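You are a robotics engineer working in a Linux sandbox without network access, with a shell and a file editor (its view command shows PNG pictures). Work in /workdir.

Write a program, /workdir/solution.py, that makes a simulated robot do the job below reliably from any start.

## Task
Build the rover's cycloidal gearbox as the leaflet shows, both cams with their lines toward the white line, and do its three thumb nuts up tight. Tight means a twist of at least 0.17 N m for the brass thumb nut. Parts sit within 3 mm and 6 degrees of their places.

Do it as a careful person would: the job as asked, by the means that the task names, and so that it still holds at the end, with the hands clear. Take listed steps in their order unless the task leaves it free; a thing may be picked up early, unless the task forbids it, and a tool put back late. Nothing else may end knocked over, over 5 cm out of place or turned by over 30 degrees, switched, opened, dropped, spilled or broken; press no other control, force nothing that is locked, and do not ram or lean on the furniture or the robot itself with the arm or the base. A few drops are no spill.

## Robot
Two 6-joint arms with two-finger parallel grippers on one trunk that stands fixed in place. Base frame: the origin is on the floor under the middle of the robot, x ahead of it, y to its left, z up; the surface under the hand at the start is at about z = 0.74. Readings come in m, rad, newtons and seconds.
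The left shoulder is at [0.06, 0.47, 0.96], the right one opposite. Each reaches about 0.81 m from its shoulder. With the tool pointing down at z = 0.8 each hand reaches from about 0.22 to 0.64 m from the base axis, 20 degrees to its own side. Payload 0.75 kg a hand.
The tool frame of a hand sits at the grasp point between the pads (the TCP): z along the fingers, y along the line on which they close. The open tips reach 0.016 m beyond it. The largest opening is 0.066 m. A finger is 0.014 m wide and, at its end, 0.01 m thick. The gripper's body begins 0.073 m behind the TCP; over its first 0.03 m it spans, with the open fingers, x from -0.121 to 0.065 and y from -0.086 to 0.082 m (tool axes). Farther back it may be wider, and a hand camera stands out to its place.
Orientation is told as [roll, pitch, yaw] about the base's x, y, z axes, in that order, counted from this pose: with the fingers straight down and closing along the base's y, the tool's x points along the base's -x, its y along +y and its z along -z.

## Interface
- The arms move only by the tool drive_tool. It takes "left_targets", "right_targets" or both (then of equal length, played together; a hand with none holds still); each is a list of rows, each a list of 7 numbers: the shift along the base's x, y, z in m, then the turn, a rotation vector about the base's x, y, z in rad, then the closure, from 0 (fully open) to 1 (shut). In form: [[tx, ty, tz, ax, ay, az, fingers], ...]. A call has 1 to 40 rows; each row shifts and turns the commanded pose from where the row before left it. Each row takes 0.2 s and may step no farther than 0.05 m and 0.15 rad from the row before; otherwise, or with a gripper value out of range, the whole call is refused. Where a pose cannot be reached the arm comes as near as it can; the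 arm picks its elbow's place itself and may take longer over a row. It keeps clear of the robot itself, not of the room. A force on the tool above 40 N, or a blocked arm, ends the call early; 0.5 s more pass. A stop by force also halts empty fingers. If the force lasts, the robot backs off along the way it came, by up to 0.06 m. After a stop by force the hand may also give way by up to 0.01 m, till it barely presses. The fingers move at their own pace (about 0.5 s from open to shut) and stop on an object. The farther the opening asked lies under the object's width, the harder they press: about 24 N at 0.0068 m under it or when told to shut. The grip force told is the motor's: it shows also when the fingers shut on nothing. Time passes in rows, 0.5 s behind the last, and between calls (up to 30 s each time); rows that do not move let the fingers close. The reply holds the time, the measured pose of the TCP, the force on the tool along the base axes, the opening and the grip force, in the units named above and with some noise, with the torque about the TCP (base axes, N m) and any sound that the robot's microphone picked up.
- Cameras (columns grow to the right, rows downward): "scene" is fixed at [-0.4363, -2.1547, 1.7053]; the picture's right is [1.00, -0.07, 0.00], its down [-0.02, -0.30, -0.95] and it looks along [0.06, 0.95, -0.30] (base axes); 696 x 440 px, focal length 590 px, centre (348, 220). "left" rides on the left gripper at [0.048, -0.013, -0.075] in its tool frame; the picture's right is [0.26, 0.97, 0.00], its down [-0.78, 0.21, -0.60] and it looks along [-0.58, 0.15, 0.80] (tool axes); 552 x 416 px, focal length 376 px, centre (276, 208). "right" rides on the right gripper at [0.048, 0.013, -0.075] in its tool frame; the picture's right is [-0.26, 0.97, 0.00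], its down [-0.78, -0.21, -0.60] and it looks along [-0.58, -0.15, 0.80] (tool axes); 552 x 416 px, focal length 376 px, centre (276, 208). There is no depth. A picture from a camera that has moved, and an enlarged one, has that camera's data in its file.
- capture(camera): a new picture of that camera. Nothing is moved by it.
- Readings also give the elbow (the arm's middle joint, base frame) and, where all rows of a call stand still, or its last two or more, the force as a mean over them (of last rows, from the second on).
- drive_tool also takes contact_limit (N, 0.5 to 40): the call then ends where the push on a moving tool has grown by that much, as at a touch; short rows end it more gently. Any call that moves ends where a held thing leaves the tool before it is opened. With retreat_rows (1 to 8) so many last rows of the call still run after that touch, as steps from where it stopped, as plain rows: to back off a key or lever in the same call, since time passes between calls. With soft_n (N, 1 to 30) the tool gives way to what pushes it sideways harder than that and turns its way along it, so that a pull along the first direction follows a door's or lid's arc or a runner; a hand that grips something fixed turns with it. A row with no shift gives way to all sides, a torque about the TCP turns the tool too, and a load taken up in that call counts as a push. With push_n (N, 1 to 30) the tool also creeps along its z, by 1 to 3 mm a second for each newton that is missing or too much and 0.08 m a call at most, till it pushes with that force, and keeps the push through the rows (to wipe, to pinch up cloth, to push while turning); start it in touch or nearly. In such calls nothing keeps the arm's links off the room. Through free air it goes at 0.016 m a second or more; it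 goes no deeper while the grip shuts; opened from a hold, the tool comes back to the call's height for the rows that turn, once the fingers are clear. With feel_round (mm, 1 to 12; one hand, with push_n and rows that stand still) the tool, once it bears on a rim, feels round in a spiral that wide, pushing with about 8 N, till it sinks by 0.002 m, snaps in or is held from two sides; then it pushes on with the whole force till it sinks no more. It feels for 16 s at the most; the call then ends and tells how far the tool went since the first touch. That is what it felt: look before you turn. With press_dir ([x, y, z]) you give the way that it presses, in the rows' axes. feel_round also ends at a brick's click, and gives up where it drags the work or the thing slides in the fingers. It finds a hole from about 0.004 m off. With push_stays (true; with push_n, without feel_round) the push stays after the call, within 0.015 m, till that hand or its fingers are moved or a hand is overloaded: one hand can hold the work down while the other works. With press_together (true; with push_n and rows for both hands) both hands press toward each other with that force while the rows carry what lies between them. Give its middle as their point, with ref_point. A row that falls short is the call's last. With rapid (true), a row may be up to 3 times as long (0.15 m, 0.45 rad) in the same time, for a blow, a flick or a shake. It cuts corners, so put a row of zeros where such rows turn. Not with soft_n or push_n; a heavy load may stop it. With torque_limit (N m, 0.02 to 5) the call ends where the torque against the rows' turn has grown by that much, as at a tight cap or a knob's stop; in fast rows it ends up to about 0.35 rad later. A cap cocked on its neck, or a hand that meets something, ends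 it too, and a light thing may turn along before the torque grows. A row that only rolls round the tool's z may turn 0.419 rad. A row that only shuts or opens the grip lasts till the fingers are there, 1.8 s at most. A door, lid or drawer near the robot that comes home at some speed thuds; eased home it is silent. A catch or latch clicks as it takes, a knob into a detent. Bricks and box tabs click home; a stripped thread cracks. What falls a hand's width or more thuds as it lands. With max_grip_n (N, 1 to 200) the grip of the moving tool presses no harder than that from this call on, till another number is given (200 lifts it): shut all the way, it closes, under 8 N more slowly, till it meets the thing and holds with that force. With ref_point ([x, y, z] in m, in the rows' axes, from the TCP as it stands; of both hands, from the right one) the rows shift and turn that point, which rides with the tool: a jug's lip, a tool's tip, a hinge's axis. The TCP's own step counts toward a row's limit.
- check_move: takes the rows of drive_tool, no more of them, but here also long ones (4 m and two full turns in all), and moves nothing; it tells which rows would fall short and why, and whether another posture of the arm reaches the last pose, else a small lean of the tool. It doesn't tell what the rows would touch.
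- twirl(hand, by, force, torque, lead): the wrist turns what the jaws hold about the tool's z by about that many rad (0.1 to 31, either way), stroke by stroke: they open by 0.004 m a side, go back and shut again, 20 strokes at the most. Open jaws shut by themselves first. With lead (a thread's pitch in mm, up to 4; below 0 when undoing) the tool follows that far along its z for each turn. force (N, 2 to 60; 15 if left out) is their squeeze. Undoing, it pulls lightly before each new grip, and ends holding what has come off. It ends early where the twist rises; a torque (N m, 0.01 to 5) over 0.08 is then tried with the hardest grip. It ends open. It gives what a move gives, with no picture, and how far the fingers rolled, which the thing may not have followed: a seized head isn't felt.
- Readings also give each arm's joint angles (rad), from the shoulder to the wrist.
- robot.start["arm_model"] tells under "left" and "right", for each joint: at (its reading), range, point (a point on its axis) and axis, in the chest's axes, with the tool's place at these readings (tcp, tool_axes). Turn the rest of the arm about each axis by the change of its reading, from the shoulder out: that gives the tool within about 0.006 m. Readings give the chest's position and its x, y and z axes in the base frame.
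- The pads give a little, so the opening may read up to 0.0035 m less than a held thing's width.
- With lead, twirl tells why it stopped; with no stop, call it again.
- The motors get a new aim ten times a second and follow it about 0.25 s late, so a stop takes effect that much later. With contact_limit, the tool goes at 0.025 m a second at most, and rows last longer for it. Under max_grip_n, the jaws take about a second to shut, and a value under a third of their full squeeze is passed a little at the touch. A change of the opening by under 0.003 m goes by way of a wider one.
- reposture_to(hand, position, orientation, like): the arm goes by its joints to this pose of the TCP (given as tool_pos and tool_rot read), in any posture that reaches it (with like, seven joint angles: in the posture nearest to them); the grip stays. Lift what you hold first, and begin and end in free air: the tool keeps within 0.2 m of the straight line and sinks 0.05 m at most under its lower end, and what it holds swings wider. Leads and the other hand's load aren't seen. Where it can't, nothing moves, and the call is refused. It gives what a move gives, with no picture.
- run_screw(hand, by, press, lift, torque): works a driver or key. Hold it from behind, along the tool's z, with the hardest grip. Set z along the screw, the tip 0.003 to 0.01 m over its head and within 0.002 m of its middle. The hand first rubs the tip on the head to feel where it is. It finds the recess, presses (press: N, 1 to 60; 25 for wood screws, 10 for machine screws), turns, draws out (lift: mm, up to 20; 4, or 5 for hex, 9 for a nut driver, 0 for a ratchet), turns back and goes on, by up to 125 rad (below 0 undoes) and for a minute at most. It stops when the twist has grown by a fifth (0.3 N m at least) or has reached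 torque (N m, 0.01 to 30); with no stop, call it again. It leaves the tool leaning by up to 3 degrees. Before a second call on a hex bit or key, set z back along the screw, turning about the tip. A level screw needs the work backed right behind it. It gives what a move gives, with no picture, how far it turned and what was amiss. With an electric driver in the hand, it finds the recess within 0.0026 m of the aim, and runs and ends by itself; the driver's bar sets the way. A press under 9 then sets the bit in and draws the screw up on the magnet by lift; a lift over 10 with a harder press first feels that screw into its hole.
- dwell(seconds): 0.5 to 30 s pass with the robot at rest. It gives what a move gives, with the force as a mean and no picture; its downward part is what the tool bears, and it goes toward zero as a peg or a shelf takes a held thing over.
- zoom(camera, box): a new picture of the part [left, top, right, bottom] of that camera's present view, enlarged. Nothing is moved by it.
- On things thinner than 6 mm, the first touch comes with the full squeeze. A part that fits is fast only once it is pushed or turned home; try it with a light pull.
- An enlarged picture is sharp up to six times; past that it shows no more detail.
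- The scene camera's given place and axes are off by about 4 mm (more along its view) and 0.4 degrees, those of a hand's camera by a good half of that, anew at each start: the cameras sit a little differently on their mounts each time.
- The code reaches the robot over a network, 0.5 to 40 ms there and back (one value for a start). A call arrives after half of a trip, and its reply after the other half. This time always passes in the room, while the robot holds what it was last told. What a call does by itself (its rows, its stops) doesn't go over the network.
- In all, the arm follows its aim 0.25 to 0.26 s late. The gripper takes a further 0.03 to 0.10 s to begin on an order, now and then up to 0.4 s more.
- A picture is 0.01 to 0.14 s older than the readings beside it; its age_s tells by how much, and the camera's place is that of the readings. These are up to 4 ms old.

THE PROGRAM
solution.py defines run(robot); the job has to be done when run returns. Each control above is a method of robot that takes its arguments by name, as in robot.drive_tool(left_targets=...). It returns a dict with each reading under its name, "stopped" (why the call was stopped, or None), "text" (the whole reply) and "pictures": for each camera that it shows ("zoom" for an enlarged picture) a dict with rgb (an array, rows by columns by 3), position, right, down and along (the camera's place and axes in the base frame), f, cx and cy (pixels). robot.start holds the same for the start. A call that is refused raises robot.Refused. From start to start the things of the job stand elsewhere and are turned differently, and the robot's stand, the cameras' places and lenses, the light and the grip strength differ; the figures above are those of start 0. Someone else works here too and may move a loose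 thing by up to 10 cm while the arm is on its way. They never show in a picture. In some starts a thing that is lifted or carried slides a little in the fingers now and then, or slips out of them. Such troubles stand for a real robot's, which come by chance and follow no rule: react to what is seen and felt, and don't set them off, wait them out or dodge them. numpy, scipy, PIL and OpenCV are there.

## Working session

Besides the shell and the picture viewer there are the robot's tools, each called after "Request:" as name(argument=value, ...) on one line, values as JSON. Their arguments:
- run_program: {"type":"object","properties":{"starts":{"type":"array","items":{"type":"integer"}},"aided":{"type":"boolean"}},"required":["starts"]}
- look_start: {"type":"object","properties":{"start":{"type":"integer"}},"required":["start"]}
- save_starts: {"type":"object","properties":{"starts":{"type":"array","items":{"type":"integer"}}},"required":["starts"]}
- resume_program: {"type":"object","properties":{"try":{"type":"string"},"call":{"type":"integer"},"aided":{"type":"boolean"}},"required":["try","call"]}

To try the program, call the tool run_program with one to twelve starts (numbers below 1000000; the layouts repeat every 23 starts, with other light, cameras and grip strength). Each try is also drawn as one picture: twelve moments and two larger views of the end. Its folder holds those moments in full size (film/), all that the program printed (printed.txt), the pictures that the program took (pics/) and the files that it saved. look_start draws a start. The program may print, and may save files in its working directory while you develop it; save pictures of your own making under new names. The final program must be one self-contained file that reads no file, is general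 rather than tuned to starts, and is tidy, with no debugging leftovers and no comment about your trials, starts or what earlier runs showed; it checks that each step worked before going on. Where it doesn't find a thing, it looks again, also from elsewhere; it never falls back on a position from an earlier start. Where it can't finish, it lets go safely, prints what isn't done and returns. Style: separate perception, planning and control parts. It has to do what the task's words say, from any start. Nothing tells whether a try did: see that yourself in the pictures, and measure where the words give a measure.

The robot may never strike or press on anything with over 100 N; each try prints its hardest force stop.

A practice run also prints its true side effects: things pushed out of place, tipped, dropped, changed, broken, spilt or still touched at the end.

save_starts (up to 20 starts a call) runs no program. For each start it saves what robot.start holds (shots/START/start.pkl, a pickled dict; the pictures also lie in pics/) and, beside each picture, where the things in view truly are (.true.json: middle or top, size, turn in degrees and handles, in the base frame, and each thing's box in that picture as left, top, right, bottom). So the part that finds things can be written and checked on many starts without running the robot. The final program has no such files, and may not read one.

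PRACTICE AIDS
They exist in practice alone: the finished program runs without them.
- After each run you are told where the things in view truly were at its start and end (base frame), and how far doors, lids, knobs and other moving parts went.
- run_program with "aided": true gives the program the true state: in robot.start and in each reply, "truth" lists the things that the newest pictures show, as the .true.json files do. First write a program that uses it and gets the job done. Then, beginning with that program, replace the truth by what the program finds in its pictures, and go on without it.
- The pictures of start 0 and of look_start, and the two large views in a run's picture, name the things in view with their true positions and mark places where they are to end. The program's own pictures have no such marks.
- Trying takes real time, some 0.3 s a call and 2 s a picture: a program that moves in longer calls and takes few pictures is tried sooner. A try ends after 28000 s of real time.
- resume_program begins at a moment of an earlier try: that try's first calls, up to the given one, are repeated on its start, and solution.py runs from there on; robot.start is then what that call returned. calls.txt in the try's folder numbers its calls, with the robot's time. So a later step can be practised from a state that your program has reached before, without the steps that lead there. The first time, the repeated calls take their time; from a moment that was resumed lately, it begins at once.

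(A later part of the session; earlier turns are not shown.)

Request:
run_program(starts=[180,181,182,198,187,176,173,193], aided=true)

```text
start 180: the program ran to its end; ended at 928 s after 491 calls; force stops 0; side effects: none; picture: runs/055_start180/film.png
truly, at the start (base frame, m): gold cam middle [0.39, 0.157, 0.744], turned 171.0 degrees; ball bearing middle [0.392, 0.291, 0.744], turned 136.0 degrees; orange lobed disc middle [0.495, -0.213, 0.744], turned -107.0 degrees; red cam middle [0.604, -0.096, 0.744], turned -65.0 degrees; ball bearing middle [0.35, -0.242, 0.744], turned 18.0 degrees; blue lobed disc middle [0.315, -0.091, 0.744], turned 95.0 degrees; white roller middle [0.348, 0.294, 0.751], turned 61.0 degrees; white roller middle [0.399, 0.088, 0.751], turned -118.0 degrees; white roller middle [0.451, 0.273, 0.751], turned -2.0 degrees; white roller middle [0.389, 0.366, 0.751], turned 120.0 degrees; white roller middle [0.612, 0.153, 0.751], turned -132.0 degrees; white roller middle [0.519, 0.218, 0.751], turned -178.0 degrees; output hub middle [0.474, 0.09, 0.763], turned 116.0 degrees; green gearbox cover middle [0.553, -0.365, 0.744], turned -22.0 degrees; brass thumb nut middle [0.557, 0.061, 0.748], turned 3.0 degrees; brass thumb nut middle [0.588, -0.204, 0.748], turned -124.0 degrees
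truly, at the end (base frame, m): ball bearing middle [0.45, -0.047, 0.808], turned -164.0 degrees; orange lobed disc middle [0.45, -0.053, 0.8], turned -150.0 degrees; red cam middle [0.45, -0.047, 0.808], turned -90.0 degrees; blue lobed disc middle [0.45, -0.047, 0.808], turned 89.0 degrees; white roller middle [0.48, -0.073, 0.807], turned -32.0 degrees; white roller middle [0.45, -0.088, 0.807], turned -119.0 degrees; white roller middle [0.413, -0.041, 0.807], turned 43.0 degrees; white roller middle [0.42, -0.074, 0.807], turned 175.0 degrees; output hub middle [0.474, 0.09, 0.763], turned 116.0 degrees; green gearbox cover middle [0.553, -0.365, 0.744], turned -22.0 degrees; brass thumb nut middle [0.588, -0.204, 0.748], turned -124.0 degrees
110 18 parts [445.11 -50.49]
2/3,g | 3/1,g | 1/2,g | 2/2,g | 0/1,g |
491 end 928.3 cpu 127 MB 353

start 181: the program ran to its end; ended at 890 s after 488 calls; force stops 0; side effects: none; picture: runs/055_start181/film.png
truly, at the start (base frame, m): gold cam middle [0.391, 0.284, 0.744], turned 148.0 degrees; ball bearing middle [0.352, 0.346, 0.744], turned 62.0 degrees; orange lobed disc middle [0.36, 0.214, 0.744], turned 57.0 degrees; red cam middle [0.34, -0.098, 0.744], turned 41.0 degrees; ball bearing middle [0.553, -0.201, 0.744], turned 122.0 degrees; blue lobed disc middle [0.511, -0.121, 0.744], turned 119.0 degrees; white roller middle [0.594, 0.155, 0.751], turned -157.0 degrees; white roller middle [0.556, 0.187, 0.751], turned 164.0 degrees; white roller middle [0.387, 0.46, 0.751], turned 18.0 degrees; white roller middle [0.587, 0.108, 0.751], turned -29.0 degrees; white roller middle [0.613, 0.286, 0.751], turned -121.0 degrees; output hub middle [0.463, 0.227, 0.763], turned 84.0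 degrees; green gearbox cover middle [0.392, -0.202, 0.744], turned -90.0 degrees; brass thumb nut middle [0.588, 0.016, 0.748], turned -67.0 degrees; brass thumb nut middle [0.336, -0.05, 0.748], turned 74.0 degrees
truly, at the end (base frame, m): ball bearing middle [0.45, 0.048, 0.8], turned 87.0 degrees; orange lobed disc middle [0.45, 0.048, 0.8], turned -30.0 degrees; red cam middle [0.45, 0.052, 0.808], turned -92.0 degrees; ball bearing middle [0.45, 0.053, 0.808], turned 148.0 degrees; blue lobed disc middle [0.45, 0.053, 0.808], turned 150.0 degrees; white roller middle [0.487, 0.058, 0.807], turned -156.0 degrees; white roller middle [0.467, 0.084, 0.807], turned 25.0 degrees; white roller middle [0.48, 0.026, 0.807], turned 173.0 degrees; white roller middle [0.45, 0.012, 0.807], turned 24.0 degrees; white roller middle [0.413, 0.059, 0.807], turned 1.0 degrees; white roller middle [0.42, 0.026, 0.807], turned -55.0 degrees; white roller middle [0.434, 0.084, 0.807], turned 59.0 degrees; output hub middle [0.463, 0.227, 0.763], turned 84.0 degrees; green gearbox cover middle [0.392, -0.202, 0.744], turned -90.0 degrees; brass thumb nut middle [0.313, 0.051, 0.748], turned 44.0 degrees; brass thumb nut middle [0.314, 0.108, 0.748], turned -77.0 degrees
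99 18 parts [452.03  49.54]
248 the roller is no longer where it was seen.
0/0,g | 2/1,g | -1/-1,g | 0/0,g | -2/-1,g |
488 end 889.6 cpu 120 MB 300

start 182: the program ran to its end; ended at 1201 s after 623 calls; force stops 0; side effects: none; picture: runs/055_start182/film.png
truly, at the start (base frame, m): gold cam middle [0.467, 0.348, 0.744], turned -21.0 degrees; ball bearing middle [0.373, -0.163, 0.744], turned -146.0 degrees; orange lobed disc middle [0.354, 0.026, 0.744], turned -22.0 degrees; red cam middle [0.368, -0.319, 0.744], turned -20.0 degrees; ball bearing middle [0.612, -0.158, 0.744], turned -56.0 degrees; blue lobed disc middle [0.475, -0.265, 0.744], turned -56.0 degrees; white roller middle [0.425, 0.257, 0.751], turned -63.0 degrees; white roller middle [0.379, 0.14, 0.751], turned -94.0 degrees; white roller middle [0.59, 0.207, 0.751], turned 22.0 degrees; white roller middle [0.547, 0.357, 0.751], turned -166.0 degrees; white roller middle [0.443, 0.165, 0.751], turned 119.0 degrees; white roller middle [0.507, 0.334, 0.751], turned -88.0 degrees; output hub middle [0.502, 0.167, 0.763], turned -106.0 degrees; green gearbox cover middle [0.669, -0.321, 0.744], turned 60.0 degrees; brass thumb nut middle [0.489, 0.244, 0.748], turned 101.0 degrees; brass thumb nut middle [0.397, -0.111, 0.748], turned 30.0 degrees
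truly, at the end (base frame, m): ball bearing middle [0.5, -0.002, 0.8], turned -180.0 degrees; orange lobed disc middle [0.5, -0.002, 0.8], turned -30.0 degrees; red cam middle [0.5, 0.002, 0.808], turned -92.0 degrees; ball bearing middle [0.5, 0.003, 0.808], turned -1.0 degrees; blue lobed disc middle [0.5, 0.003, 0.808], turned 90.0 degrees; white roller middle [0.484, 0.034, 0.807], turned -67.0 degrees; white roller middle [0.53, -0.024, 0.807], turned 162.0 degrees; white roller middle [0.5, -0.038, 0.807], turned -2.0 degrees; white roller middle [0.463, 0.008, 0.807], turned -174.0 degrees; white roller middle [0.537, 0.009, 0.807], turned 75.0 degrees; white roller middle [0.517, 0.034, 0.807], turned 29.0 degrees; white roller middle [0.47, -0.024, 0.807], turned -145.0 degrees; output hub middle [0.502, 0.167, 0.763], turned -106.0 degrees; green gearbox cover middle [0.669, -0.321, 0.744], turned 60.0 degrees; brass thumb nut middle [0.397, -0.111, 0.748], turned 30.0 degrees; brass thumb nut middle [0.335, -0.06, 0.748], turned 179.0 degrees
108 18 parts [499.13   4.38]
120 the thumb nut is no longer where it was seen.
173 the ball bearing is no longer where it was seen.
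299 the red cam does not go into its seat.
357 the blue disc is no longer where it was seen.
1/0,g | 4/3,g | 2/1,g | 2/1,g | -2/-2,g |
623 end 1201.3 cpu 191 MB 365

start 198: the program ran to its end; ended at 909 s after 521 calls; force stops 0; side effects: none; picture: runs/055_start198/film.png
truly, at the start (base frame, m): orange lobed disc middle [0.425, -0.031, 0.744], turned -14.0 degrees; red cam middle [0.324, -0.35, 0.744], turned 139.0 degrees; ball bearing middle [0.632, -0.404, 0.744], turned 70.0 degrees; blue lobed disc middle [0.535, -0.491, 0.744], turned -45.0 degrees; white roller middle [0.385, -0.349, 0.751], turned -15.0 degrees; white roller middle [0.392, -0.164, 0.751], turned 25.0 degrees; white roller middle [0.404, -0.304, 0.751], turned 56.0 degrees; output hub middle [0.633, 0.016, 0.763], turned -12.0 degrees; green gearbox cover middle [0.388, -0.509, 0.744], turned -77.0 degrees; brass thumb nut middle [0.628, -0.227, 0.748], turned -34.0 degrees
truly, at the end (base frame, m): orange lobed disc middle [0.5, -0.302, 0.8], turned 89.0 degrees; blue lobed disc middle [0.5, -0.297, 0.808], turned -151.0 degrees; white roller middle [0.53, -0.324, 0.807], turned -174.0 degrees; white roller middle [0.5, -0.338, 0.807], turned 107.0 degrees; white roller middle [0.47, -0.324, 0.807], turned 112.0 degrees; green gearbox cover middle [0.388, -0.509, 0.744], turned -77.0 degrees; brass thumb nut middle [0.454, -0.153, 0.748], turned -82.0 degrees; brass thumb nut middle [0.501, -0.107, 0.748], turned -50.0 degrees
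98 18 parts [ 500.59 -305.2 ]
103 the gold cam is no longer where it was seen.
226 the blue disc has swung in the fingers.
1/1,g | 1/1,g | -4/-4,g 0/2,g | 2/4,g | 2/5,g 1/3,g |
521 end 909.1 cpu 121 MB 322

start 187: the program ran to its end; ended at 1268 s after 636 calls; force stops 0; side effects: none; picture: runs/055_start187/film.png
truly, at the start (base frame, m): gold cam middle [0.406, 0.128, 0.744], turned 10.0 degrees; ball bearing middle [0.575, 0.053, 0.744], turned -144.0 degrees; orange lobed disc middle [0.641, 0.266, 0.744], turned 17.0 degrees; red cam middle [0.492, -0.302, 0.744], turned -90.0 degrees; ball bearing middle [0.349, -0.394, 0.744], turned 139.0 degrees; blue lobed disc middle [0.328, -0.157, 0.744], turned -130.0 degrees; white roller middle [0.669, 0.096, 0.751], turned 40.0 degrees; white roller middle [0.393, 0.172, 0.751], turned 180.0 degrees; white roller middle [0.435, 0.023, 0.751], turned -65.0 degrees; white roller middle [0.596, -0.038, 0.751], turned 68.0 degrees; white roller middle [0.446, 0.087, 0.751], turned -63.0 degrees; white roller middle [0.531, 0.167, 0.751], turned 27.0 degrees; white roller middle [0.468, 0.225, 0.751], turned 84.0 degrees; output hub middle [0.342, -0.029, 0.763], turned 32.0 degrees; green gearbox cover middle [0.546, -0.418, 0.744], turned -64.0 degrees; brass thumb nut middle [0.5, -0.211, 0.748], turned -102.0 degrees
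truly, at the end (base frame, m): orange lobed disc middle [0.5, -0.102, 0.8], turned 30.0 degrees; blue lobed disc middle [0.5, -0.096, 0.808], turned -91.0 degrees; white roller middle [0.47, -0.124, 0.807], turned -92.0 degrees; white roller middle [0.463, -0.091, 0.807], turned 90.0 degrees; white roller middle [0.5, -0.138, 0.807], turned -69.0 degrees; white roller middle [0.53, -0.123, 0.807], turned -59.0 degrees; output hub middle [0.342, -0.029, 0.763], turned 32.0 degrees; green gearbox cover middle [0.546, -0.418, 0.744], turned -64.0 degrees; brass thumb nut middle [0.5, -0.211, 0.748], turned -102.0 degrees; brass thumb nut middle [0.654, -0.123, 0.748], turned -111.0 degrees; brass thumb nut middle [0.348, -0.245, 0.748], turned -103.0 degrees
101 18 parts [ 498.33 -106.36]
164 the orange disc is no longer where it was seen.
1/2,g | 0/2,g | -2/-2,g | 0/1,g | -2/-3,g |
636 end 1268.3 cpu 211 MB 363

start 176: the program ran to its end; ended at 1064 s after 582 calls; force stops 0; side effects: none; picture: runs/055_start176/film.png
truly, at the start (base frame, m): ball bearing middle [0.257, -0.126, 0.744], turned 24.0 degrees; orange lobed disc middle [0.34, 0.05, 0.744], turned -85.0 degrees; ball bearing middle [0.299, -0.264, 0.744], turned -156.0 degrees; blue lobed disc middle [0.437, 0.039, 0.744], turned -1.0 degrees; white roller middle [0.534, -0.016, 0.751], turned 139.0 degrees; white roller middle [0.279, -0.026, 0.751], turned -141.0 degrees; white roller middle [0.523, -0.086, 0.751], turned -70.0 degrees; white roller middle [0.517, 0.044, 0.751], turned 45.0 degrees; white roller middle [0.531, 0.105, 0.751], turned 150.0 degrees; white roller middle [0.333, 0.267, 0.751], turned -140.0 degrees; output hub middle [0.407, 0.191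, 0.763], turned 122.0 degrees; green gearbox cover middle [0.303, -0.454, 0.744], turned -110.0 degrees; brass thumb nut middle [0.51, -0.15, 0.748], turned 70.0 degrees; brass thumb nut middle [0.567, -0.127, 0.748], turned 152.0 degrees; brass thumb nut middle [0.455, -0.242, 0.748], turned -29.0 degrees
truly, at the end (base frame, m): ball bearing middle [0.4, -0.097, 0.808], turned 76.0 degrees; orange lobed disc middle [0.4, -0.103, 0.8], turned -29.0 degrees; red cam middle [0.4, -0.097, 0.808], turned -90.0 degrees; blue lobed disc middle [0.4, -0.097, 0.808], turned 30.0 degrees; white roller middle [0.363, -0.092, 0.807], turned 133.0 degrees; white roller middle [0.4, -0.138, 0.807], turned -90.0 degrees; white roller middle [0.417, -0.066, 0.807], turned -49.0 degrees; white roller middle [0.383, -0.066, 0.807], turned 142.0 degrees; white roller middle [0.37, -0.124, 0.807], turned 89.0 degrees; green gearbox cover middle [0.303, -0.454, 0.744], turned -110.0 degrees; brass thumb nut middle [0.51, -0.15, 0.748], turned 70.0 degrees; brass thumb nut middle [0.567, -0.127, 0.748], turned 152.0 degrees; brass thumb nut middle [0.455, -0.242, 0.748], turned -29.0 degrees
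97 18 parts [403.44 -99.97]
223 the ball bearing is no longer where it was seen.
2/1,g | 2/2,g | 6/6,g 0/-1,g | 2/2,g | 0/1,g |
582 end 1064.5 cpu 131 MB 360

start 173: the program ran to its end; ended at 1037 s after 534 calls; force stops 0; side effects: none; picture: runs/055_start173/film.png
truly, at the start (base frame, m): gold cam middle [0.329, -0.06, 0.744], turned 97.0 degrees; ball bearing middle [0.514, 0.08, 0.744], turned 41.0 degrees; orange lobed disc middle [0.619, 0.253, 0.744], turned -150.0 degrees; red cam middle [0.318, -0.021, 0.744], turned 141.0 degrees; ball bearing middle [0.486, -0.325, 0.744], turned -84.0 degrees; blue lobed disc middle [0.371, -0.267, 0.744], turned 103.0 degrees; white roller middle [0.359, 0.12, 0.751], turned -31.0 degrees; white roller middle [0.567, 0.129, 0.751], turned -85.0 degrees; white roller middle [0.565, -0.084, 0.751], turned 179.0 degrees; white roller middle [0.363, -0.178, 0.751], turned 1.0 degrees; output hub middle [0.502, 0.156, 0.763], turned -154.0 degrees; green gearbox cover middle [0.357, -0.403, 0.744], turned -84.0 degrees; brass thumb nut middle [0.333, 0.252, 0.748], turned 7.0 degrees; brass thumb nut middle [0.394, 0.069, 0.748], turned -29.0 degrees; brass thumb nut middle [0.383, 0.261, 0.748], turned -133.0 degrees
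truly, at the end (base frame, m): ball bearing middle [0.449, -0.047, 0.808], turned 30.0 degrees; orange lobed disc middle [0.451, -0.051, 0.8], turned 149.0 degrees; red cam middle [0.45, -0.047, 0.808], turned -87.0 degrees; blue lobed disc middle [0.449, -0.047, 0.808], turned -31.0 degrees; white roller middle [0.413, -0.041, 0.807], turned -61.0 degrees; white roller middle [0.466, -0.015, 0.807], turned -45.0 degrees; white roller middle [0.45, -0.088, 0.807], turned 0.0 degrees; white roller middle [0.42, -0.074, 0.807], turned -179.0 degrees; white roller middle [0.433, -0.015, 0.807], turned -118.0 degrees; output hub middle [0.502, 0.156, 0.763], turned -154.0 degrees; green gearbox cover middle [0.357, -0.403, 0.744], turned -84.0 degrees
106 18 parts [445.91 -49.49]
178 the orange disc has swung in the fingers.
-1/-2,g | 1/0,g | 1/1,g | 1/1,g | 3/2,g |
534 end 1037.4 cpu 128 MB 343

start 193: the program ran to its end; ended at 916 s after 507 calls; force stops 0; side effects: none; picture: runs/055_start193/film.png
truly, at the start (base frame, m): ball bearing middle [0.379, -0.08, 0.744], turned -158.0 degrees; orange lobed disc middle [0.525, 0.405, 0.744], turned 57.0 degrees; red cam middle [0.608, -0.128, 0.744], turned 27.0 degrees; ball bearing middle [0.537, -0.115, 0.744], turned -133.0 degrees; blue lobed disc middle [0.403, -0.23, 0.744], turned 87.0 degrees; white roller middle [0.454, 0.359, 0.751], turned 22.0 degrees; white roller middle [0.372, 0.25, 0.751], turned 106.0 degrees; white roller middle [0.407, 0.324, 0.751], turned 169.0 degrees; white roller middle [0.375, 0.204, 0.751], turned 27.0 degrees; white roller middle [0.434, 0.407, 0.751], turned 80.0 degrees; white roller middle [0.572, 0.242, 0.751], turned -76.0 degrees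; white roller middle [0.527, 0.319, 0.751], turned -152.0 degrees; output hub middle [0.433, 0.471, 0.763], turned -92.0 degrees; green gearbox cover middle [0.517, -0.291, 0.744], turned 90.0 degrees; brass thumb nut middle [0.599, 0.369, 0.748], turned -17.0 degrees; brass thumb nut middle [0.478, 0.21, 0.748], turned 95.0 degrees
truly, at the end (base frame, m): ball bearing middle [0.5, 0.048, 0.8], turned -149.0 degrees; orange lobed disc middle [0.499, 0.048, 0.8], turned 30.0 degrees; red cam middle [0.5, 0.053, 0.808], turned -90.0 degrees; ball bearing middle [0.499, 0.053, 0.808], turned -88.0 degrees; blue lobed disc middle [0.5, 0.052, 0.808], turned 90.0 degrees; white roller middle [0.53, 0.026, 0.807], turned -48.0 degrees; white roller middle [0.484, 0.084, 0.807], turned 77.0 degrees; white roller middle [0.463, 0.058, 0.807], turned -179.0 degrees; white roller middle [0.537, 0.058, 0.807], turned -3.0 degrees; white roller middle [0.47, 0.026, 0.807], turned 81.0 degrees; white roller middle [0.5, 0.012, 0.807], turned -95.0 degrees; white roller middle [0.516, 0.084, 0.807], turned -128.0 degrees; output hub middle [0.433, 0.471, 0.763], turned -92.0 degrees; green gearbox cover middle [0.517, -0.291, 0.744], turned 90.0 degrees; brass thumb nut middle [0.478, 0.21, 0.748], turned 95.0 degrees; solder reel middle [0.26, -0.755, 0.755], turned -110.0 degrees
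105 18 parts [497.68  50.7 ]
0/1,g | -1/-1,g | -2/0,g | -1/-1,g | 0/-1,g |
507 end 916.3 cpu 126 MB 298
```

```bash
cd /workdir; ls src; wc -l src/*; cat src/60_job.py
```

```text
00_head.py
10_geometry.py
20_shape.py
22_parts.py
24_kinds.py
30_fit.py
32_find.py
34_parts_find.py
36_calibration.py
40_linkage.py
42_room.py
44_plan.py
50_arm.py
52_hand.py
60_job.py
    28 src/00_head.py
    65 src/10_geometry.py
   129 src/20_shape.py
   186 src/22_parts.py
    74 src/24_kinds.py
   188 src/30_fit.py
   102 src/32_find.py
   278 src/34_parts_find.py
    54 src/36_calibration.py
   100 src/40_linkage.py
   103 src/42_room.py
   368 src/44_plan.py
   187 src/50_arm.py
   331 src/52_hand.py
   306 src/60_job.py
  2499 total
# ======================================================================================
# Control: the job
# ======================================================================================

CALIBRATION_LOOKS = ((300, 0, 0.25, 0.9), (300, 0, 0.25, -0.9), (240, 0, 0.3, 0), (400, 0.3, 0.45, 0),
                     (230, 0.5, 0.4, 1.6), (230, -0.5, 0.4, -1.6), (220, 0, 0.65, 2.6), (220, 0, 0.65, -2.6), (200, 0, 0.2, 0))


class Job:
    """Only one hand is out at a time; the other is parked. lost is the part that went missing last, where it was last known."""

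    def __init__(self, robot):
        self.bench = Bench()
        self.hands = [Hand(robot, side, self.bench) for side in ("left", "right")]
        self.calibration, self.planner = Calibration(self.hands), Planner(self.hands, self.bench)
        self.hand, self.lost, self.searches = self.hands[0], None, 0

    def use(self, hand):
        if hand is not self.hand:
            self.hand.park()
        self.hand = hand
        return hand

    def prepare(self):
        for hand in self.hands[::-1]:
            hand.reposture(hand.linkage.posture(hand.home))
            hand.parked = True
        sightings = []
        for hand in self.hands[::-1]:
            self.find_own_fingers(self.use(hand))
            self.search_housing(hand)
            self.calibrate(hand)
            sightings += self.survey(hand)
        self.take_stock(sightings)

    def find_own_fingers(self, hand):
        for opening in (20, MAX_OPENING):
            hand.set_opening(opening)
            fit = find_fingers(hand.look()[0], hand.opening, hand.mount)
            if fit.score > 0.7:
                self.calibration.add_fingers(hand, fit)

    def learn_from(self, hand, view, fit):
        if fit:
            self.calibration.add_housing(hand, view[1], fit)
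            self.bench.housing = self.calibration.housing
        return bool(fit)

    def search_housing(self, hand):
        """Looks about in front of the robot until the hand's camera finds the housing."""
        for distance, number in itertools.product((330, 260), range(9)):
            point = self.bench.housing[:3, 3] + np.r_[polar(42 * np.sqrt(number), -2.4 * number), 0]
            hand.go(best_view(hand, self.bench, point, distance))
            view = hand.look()
            if self.learn_from(hand, view, find_housing(view)):
                return
        raise Trouble(f"the {hand.side} camera does not find the housing")

    def calibrate(self, hand):
        """Looks at the housing from all round; where that fails often, once more."""
        pending = list(CALIBRATION_LOOKS)
        for _ in range(2):
            for look in list(pending):
                distance, heading, tilt, roll = look
                point = self.bench.housing[:3, 3]
                poses = [view_pose(hand, point, distance * farther, hand_turn(hand.linkage.bearing(point) + heading, tilt + more, roll))
                         for farther in (1, 1.2, 1.4) for more in np.arange(0, 0.5, 0.05)]
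                pose = next((pose for pose in poses if pose[2, 3] > PLATE_Z + 30 and np.isfinite(hand.strain(pose))), None)
                if pose is not None:
                    hand.go(pose)
                    view = hand.look()
                    if self.learn_from(hand, view, track_housing(view, self.bench.housing, len(pending) > 6) or find_housing(view)):
                        pending.remove(look)
            if len(pending) < 3:
                return
        if len(pending) > 5:
            raise Trouble(f"the {hand.side} camera shows the housing too seldom to steer by")

    def survey(self, hand):
        """Sightings of parts on the hand's half of the table."""
        side, sightings = np.sign(hand.linkage.shoulder[1]), []
        for row, y in enumerate((60, 230, 400)):
            for x in (-140, 0, 135)[::1 - 2 * (row % 2)]:
                point = np.r_[self.bench.housing[:2, 3] + (x, side * (y + 60 * (x == 0 and row == 0))), TABLE_Z]
                hand.go(best_view(hand, self.bench, point, 320, 1.0), MAX_OPENING)
                sightings += spot_parts(hand.look(), KINDS, self.bench.housing)
        return sightings

    def look_at(self, point, distance, shunned=()):
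        """A view of a point through the hand that gets the better one."""
        hand = self.use(min(self.hands, key=lambda hand: length(hand.linkage.shoulder[:2] - point[:2]) - 40 * (hand is self.hand)))
        hand.go(best_view(hand, self.bench, point, distance, 2.0, shunned), MAX_OPENING)
        return hand.look()

    def take_stock(self, sightings):
        """Lists the parts on the table, with a closer look at each doubtful one, and looks for those that are missing."""
        checked = []
        while True:
            self.bench.parts = merge_sightings(sightings, [])
            doubtful = [part.pose[:3, 3] for part in self.bench.parts
                        if part.score < 0.8 and all(length(part.pose[:3, 3] - point) > 25 for point in checked)]
            if not doubtful:
                break
            checked.append(doubtful[0])
            fresh = spot_parts(self.look_at(checked[-1], 220), KINDS, self.bench.housing)
            sightings = [part for part in sightings if length(part.pose[:3, 3] - checked[-1]) > 18]
            sightings += [part for part in fresh if part.score > (0.55 if length(part.pose[:3, 3] - checked[-1]) < 18 else 0.8)]
        for kind in filter(self.bench.lacks, KINDS):
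            self.look_for(kind, self.bench.housing[:2, 3])

    def look_for(self, kind, first):
        """Looks round for the missing parts of a kind, at one place, all over the table, and on the gearbox."""
        self.searches += 1
        centre = self.bench.housing[:2, 3] + polar(25, 2.4 * self.searches)
        grid = [centre + (x, y) for x in (-140, 0, 135) for y in (-400, -260, -120, 0, 120, 260, 400) if x or y]
        taken = []
        for xy in [first] * 2 + sorted(grid, key=lambda xy: length(xy - first)):
            view = self.look_at(np.r_[xy, TABLE_Z], 300, taken[-1:])
            taken.append(view[1])
            seen = spot_parts(view, [kind], self.bench.housing) + spot_fallen(view, kind, self.bench.bodies())
            for part in merge_sightings(seen, self.bench.parts)[len(self.bench.parts):]:
                if self.hand.locate(part, self.look_at(part.pose[:3, 3], 190, [view[1]]), 14, 0.62):
                    self.bench.parts.append(part)
            if not self.bench.lacks(kind):
                return
        self.look_on_gearbox(kind)

    def look_on_gearbox(self, kind):
        views = []
        for _ in range(2):
            view = self.look_at(apply(self.bench.housing, UP * 15), 190, [camera for _, camera in views])
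            views.append((view[0], self.bench.housing @ inverse(self.hand.sight_housing(view)) @ view[1]))
        part = spot_perched(views, kind, self.bench.bodies())
        if part:
            self.bench.parts.append(part)

    def lose(self, part, place):
        self.bench.parts.remove(part)
        self.lost = Part(part.kind.upright, place)

    def reach(self, move):
        """Takes the move's hand over its part, which has to show from there or else from the side."""
        hand, part = self.use(move.arm), move.part
        if hand.approach(move):
            return hand
        view = self.look_at(part.pose[:3, 3], 200, [hand.tool() @ hand.mount])
        if not self.hand.locate(part, view, 14, 0.6):
            self.lose(part, part.pose)
            raise Trouble(f"the {part.kind.name} is no longer where it was seen")
        if move.grip.kind is part.kind:
            self.use(hand).approach(move)
        return hand

    def fetch(self, seat):
        """Makes one move toward filling a seat."""
        lost, self.lost = self.lost, None
        if lost:
            self.look_for(lost.kind, lost.pose[:2, 3])
        if not self.bench.loose(seat.kind):
            self.look_for(seat.kind, self.bench.housing[:2, 3])
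        if not self.bench.loose(seat.kind):
            raise Trouble(f"no {seat.kind.name} is to be seen")
        move = self.planner.next_move(seat)
        if move is None:
            for part in self.bench.loose(seat.kind):
                self.lose(part, part.pose)
            raise Trouble(f"there is no room to take hold of the {seat.kind.name}")
        hand, part = self.reach(move), move.part
        if not self.planner.still_good(move):
            return
        if part.kind in DISCS_ON_EDGE:
            hand.topple(move)
            return self.lose(part, hand.tool())
        hand.take(move)
        if move.places:
            hand.set_down(self.planner.placing(hand, move.places))
            part.staged = part.kind is move.grip.kind
            return
        release = inverse(self.bench.housing) @ self.planner.placing(hand, self.planner.release_places(seat))
        goal = pose_of(seat.pose[:3, 3], yaw=yaw_of(release))
        self.lodge(seat, hand.enter(seat, goal), release[2, 3] - goal[2, 3])

    def lodge(self, seat, target, height):
        """Lowers the part that has entered its seat toward a height above the target, turns it right and lets it go."""
        hand, part = self.hand, self.hand.part
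        hand.sink(shifted(target, UP * height), 1.5 if part.kind.period == TURN else max(5.5 + seat.thread - height, 1.5))
        if part.kind in CAM_IN:
            hand.align(shifted(seat.pose, UP * height))
        part.pose, part.seat = self.bench.housing @ seat.pose, seat
        hand.let_go()

    def sits_well(self, part, lenience):
        """Whether a part sits down on its seat and level, and a disc and its cam point the right way. In doubt it is looked at twice."""
        view = self.hand.look()
        for last in (False, True):
            misfit = self.hand.inspect(part, view)
            if misfit is not None and misfit[2] < part.seat.thread + 2 and length(misfit[3:5]) < 4 * DEG:
                if part.kind not in CAM_IN:
                    return True
                skew = self.hand.sight_cam(CAM_IN[part.kind], view)
                if abs(misfit[5]) < lenience * DISC_TOLERANCE and (last if skew is None else abs(skew) < lenience * CAM_TOLERANCE):
                    return True
            if not last:
                view = self.look_at(apply(self.bench.housing, part.seat.pose[:3, 3]), 170, [view[1]])
        if misfit is None:
            self.lose(part, part.pose)
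            raise Trouble(f"the {part.kind.name} is not to be seen on its seat")
        return False

    def reseat(self, part):
        move = self.planner.any_grip(part)
        if not np.isfinite(move.cost):
            raise Trouble(f"the {part.kind.name} does not sit right, and there is no room to take hold of it")
        hand = self.use(move.arm)
        if not hand.approach(move):
            raise Trouble(f"the {part.kind.name} does not show on its seat")
        hand.take(move)
        hand.slide(shifted(hand.tool(), -2 * UP), 1, 4)
        self.lodge(part.seat, self.bench.housing @ part.seat.pose, 0)

    def square_red_cam(self):
        """Looks whether the red cam has been jogged since its disc went on, and nudges it back."""
        disc, cameras = self.bench.part_at(seat_of(BLUE_DISC)), []
        for _ in range(8):
            view = self.look_at(disc.pose[:3, 3], 150, cameras[-1:])
            skew = self.hand.sight_cam(RED_CAM, view)
            if skew is None:
                cameras.append(view[1])
            elif abs(skew) < CAM_TOLERANCE:
                return
            else:
                hand, hold = self.planner.nudging(disc)
                self.use(hand).nudge(hold, skew)
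                self.planner.failures.append(hand.tool())
        print("Not done for sure: the red cam's line is not seen to point straight at the white line.")

    def tighten(self, nut):
        hand, first, span = self.planner.turning(nut)
        if not self.use(hand).screw_down(nut, first, span):
            print(f"Not done for sure: a thumb nut is down, but the fingers slip on it before a twist of {TIGHT} N m is felt.")

    def fill(self, seat):
        """Gets a part into a seat for good. Where something goes amiss, it clears up and tries another way."""
        reseated, troubles = 0, []
        for _ in range(30):
            try:
                part = self.bench.part_at(seat)
                if part is None:
                    self.fetch(seat)
                elif not self.sits_well(part, 1 + 0.25 * reseated):
                    reseated += 1
                    self.reseat(part)
                elif seat.thread:
                    return self.tighten(part)
                else:
                    return
            except Trouble as trouble:
                print(f"Trying again: {trouble}.")
                self.planner.failures.append(self.hand.tool())
                self.recover()
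                troubles.append(str(trouble))
                if troubles.count(troubles[-1]) > 7:
                    break
        raise Trouble(f"the {seat.kind.name} could not be fitted")

    def recover(self):
        """Brings the hand into free air, with nothing in it."""
        hand = self.hand
        for _ in range(4):
            try:
                if hand.part is not None:
                    hand.set_opening(0)
                    if not hand.holds_on():
                        self.lose(hand.part, hand.tool())
                        hand.part = None
                hand.withdraw()
                if hand.part is not None:
                    hand.set_down(self.planner.placing(hand, self.planner.refuges(hand, hand.part)))
                return
            except Trouble as trouble:
                print(f"While clearing up: {trouble}.")
        raise Trouble(f"the {hand.side} hand does not get free")

    def stand_back(self):
        """Lets go of whatever is held, on the table if that can be done, and takes the hands clear."""
        try:
            self.recover()
        except Trouble:
            self.hand.part = None
            self.hand.set_opening(MAX_OPENING)
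        self.hand.park()


def run(robot):
    job, pending = Job(robot), list(SEATS)
    try:
        job.prepare()
        while pending:
            job.fill(pending[0])
            pending.pop(0)
    except Exception as trouble:
        print(f"Stopping: {trouble}. Not done: {', '.join(seat.kind.name for seat in pending)}.")
    try:
        job.stand_back()
    except Trouble as trouble:
        print(f"The hands are not clear: {trouble}.")
```

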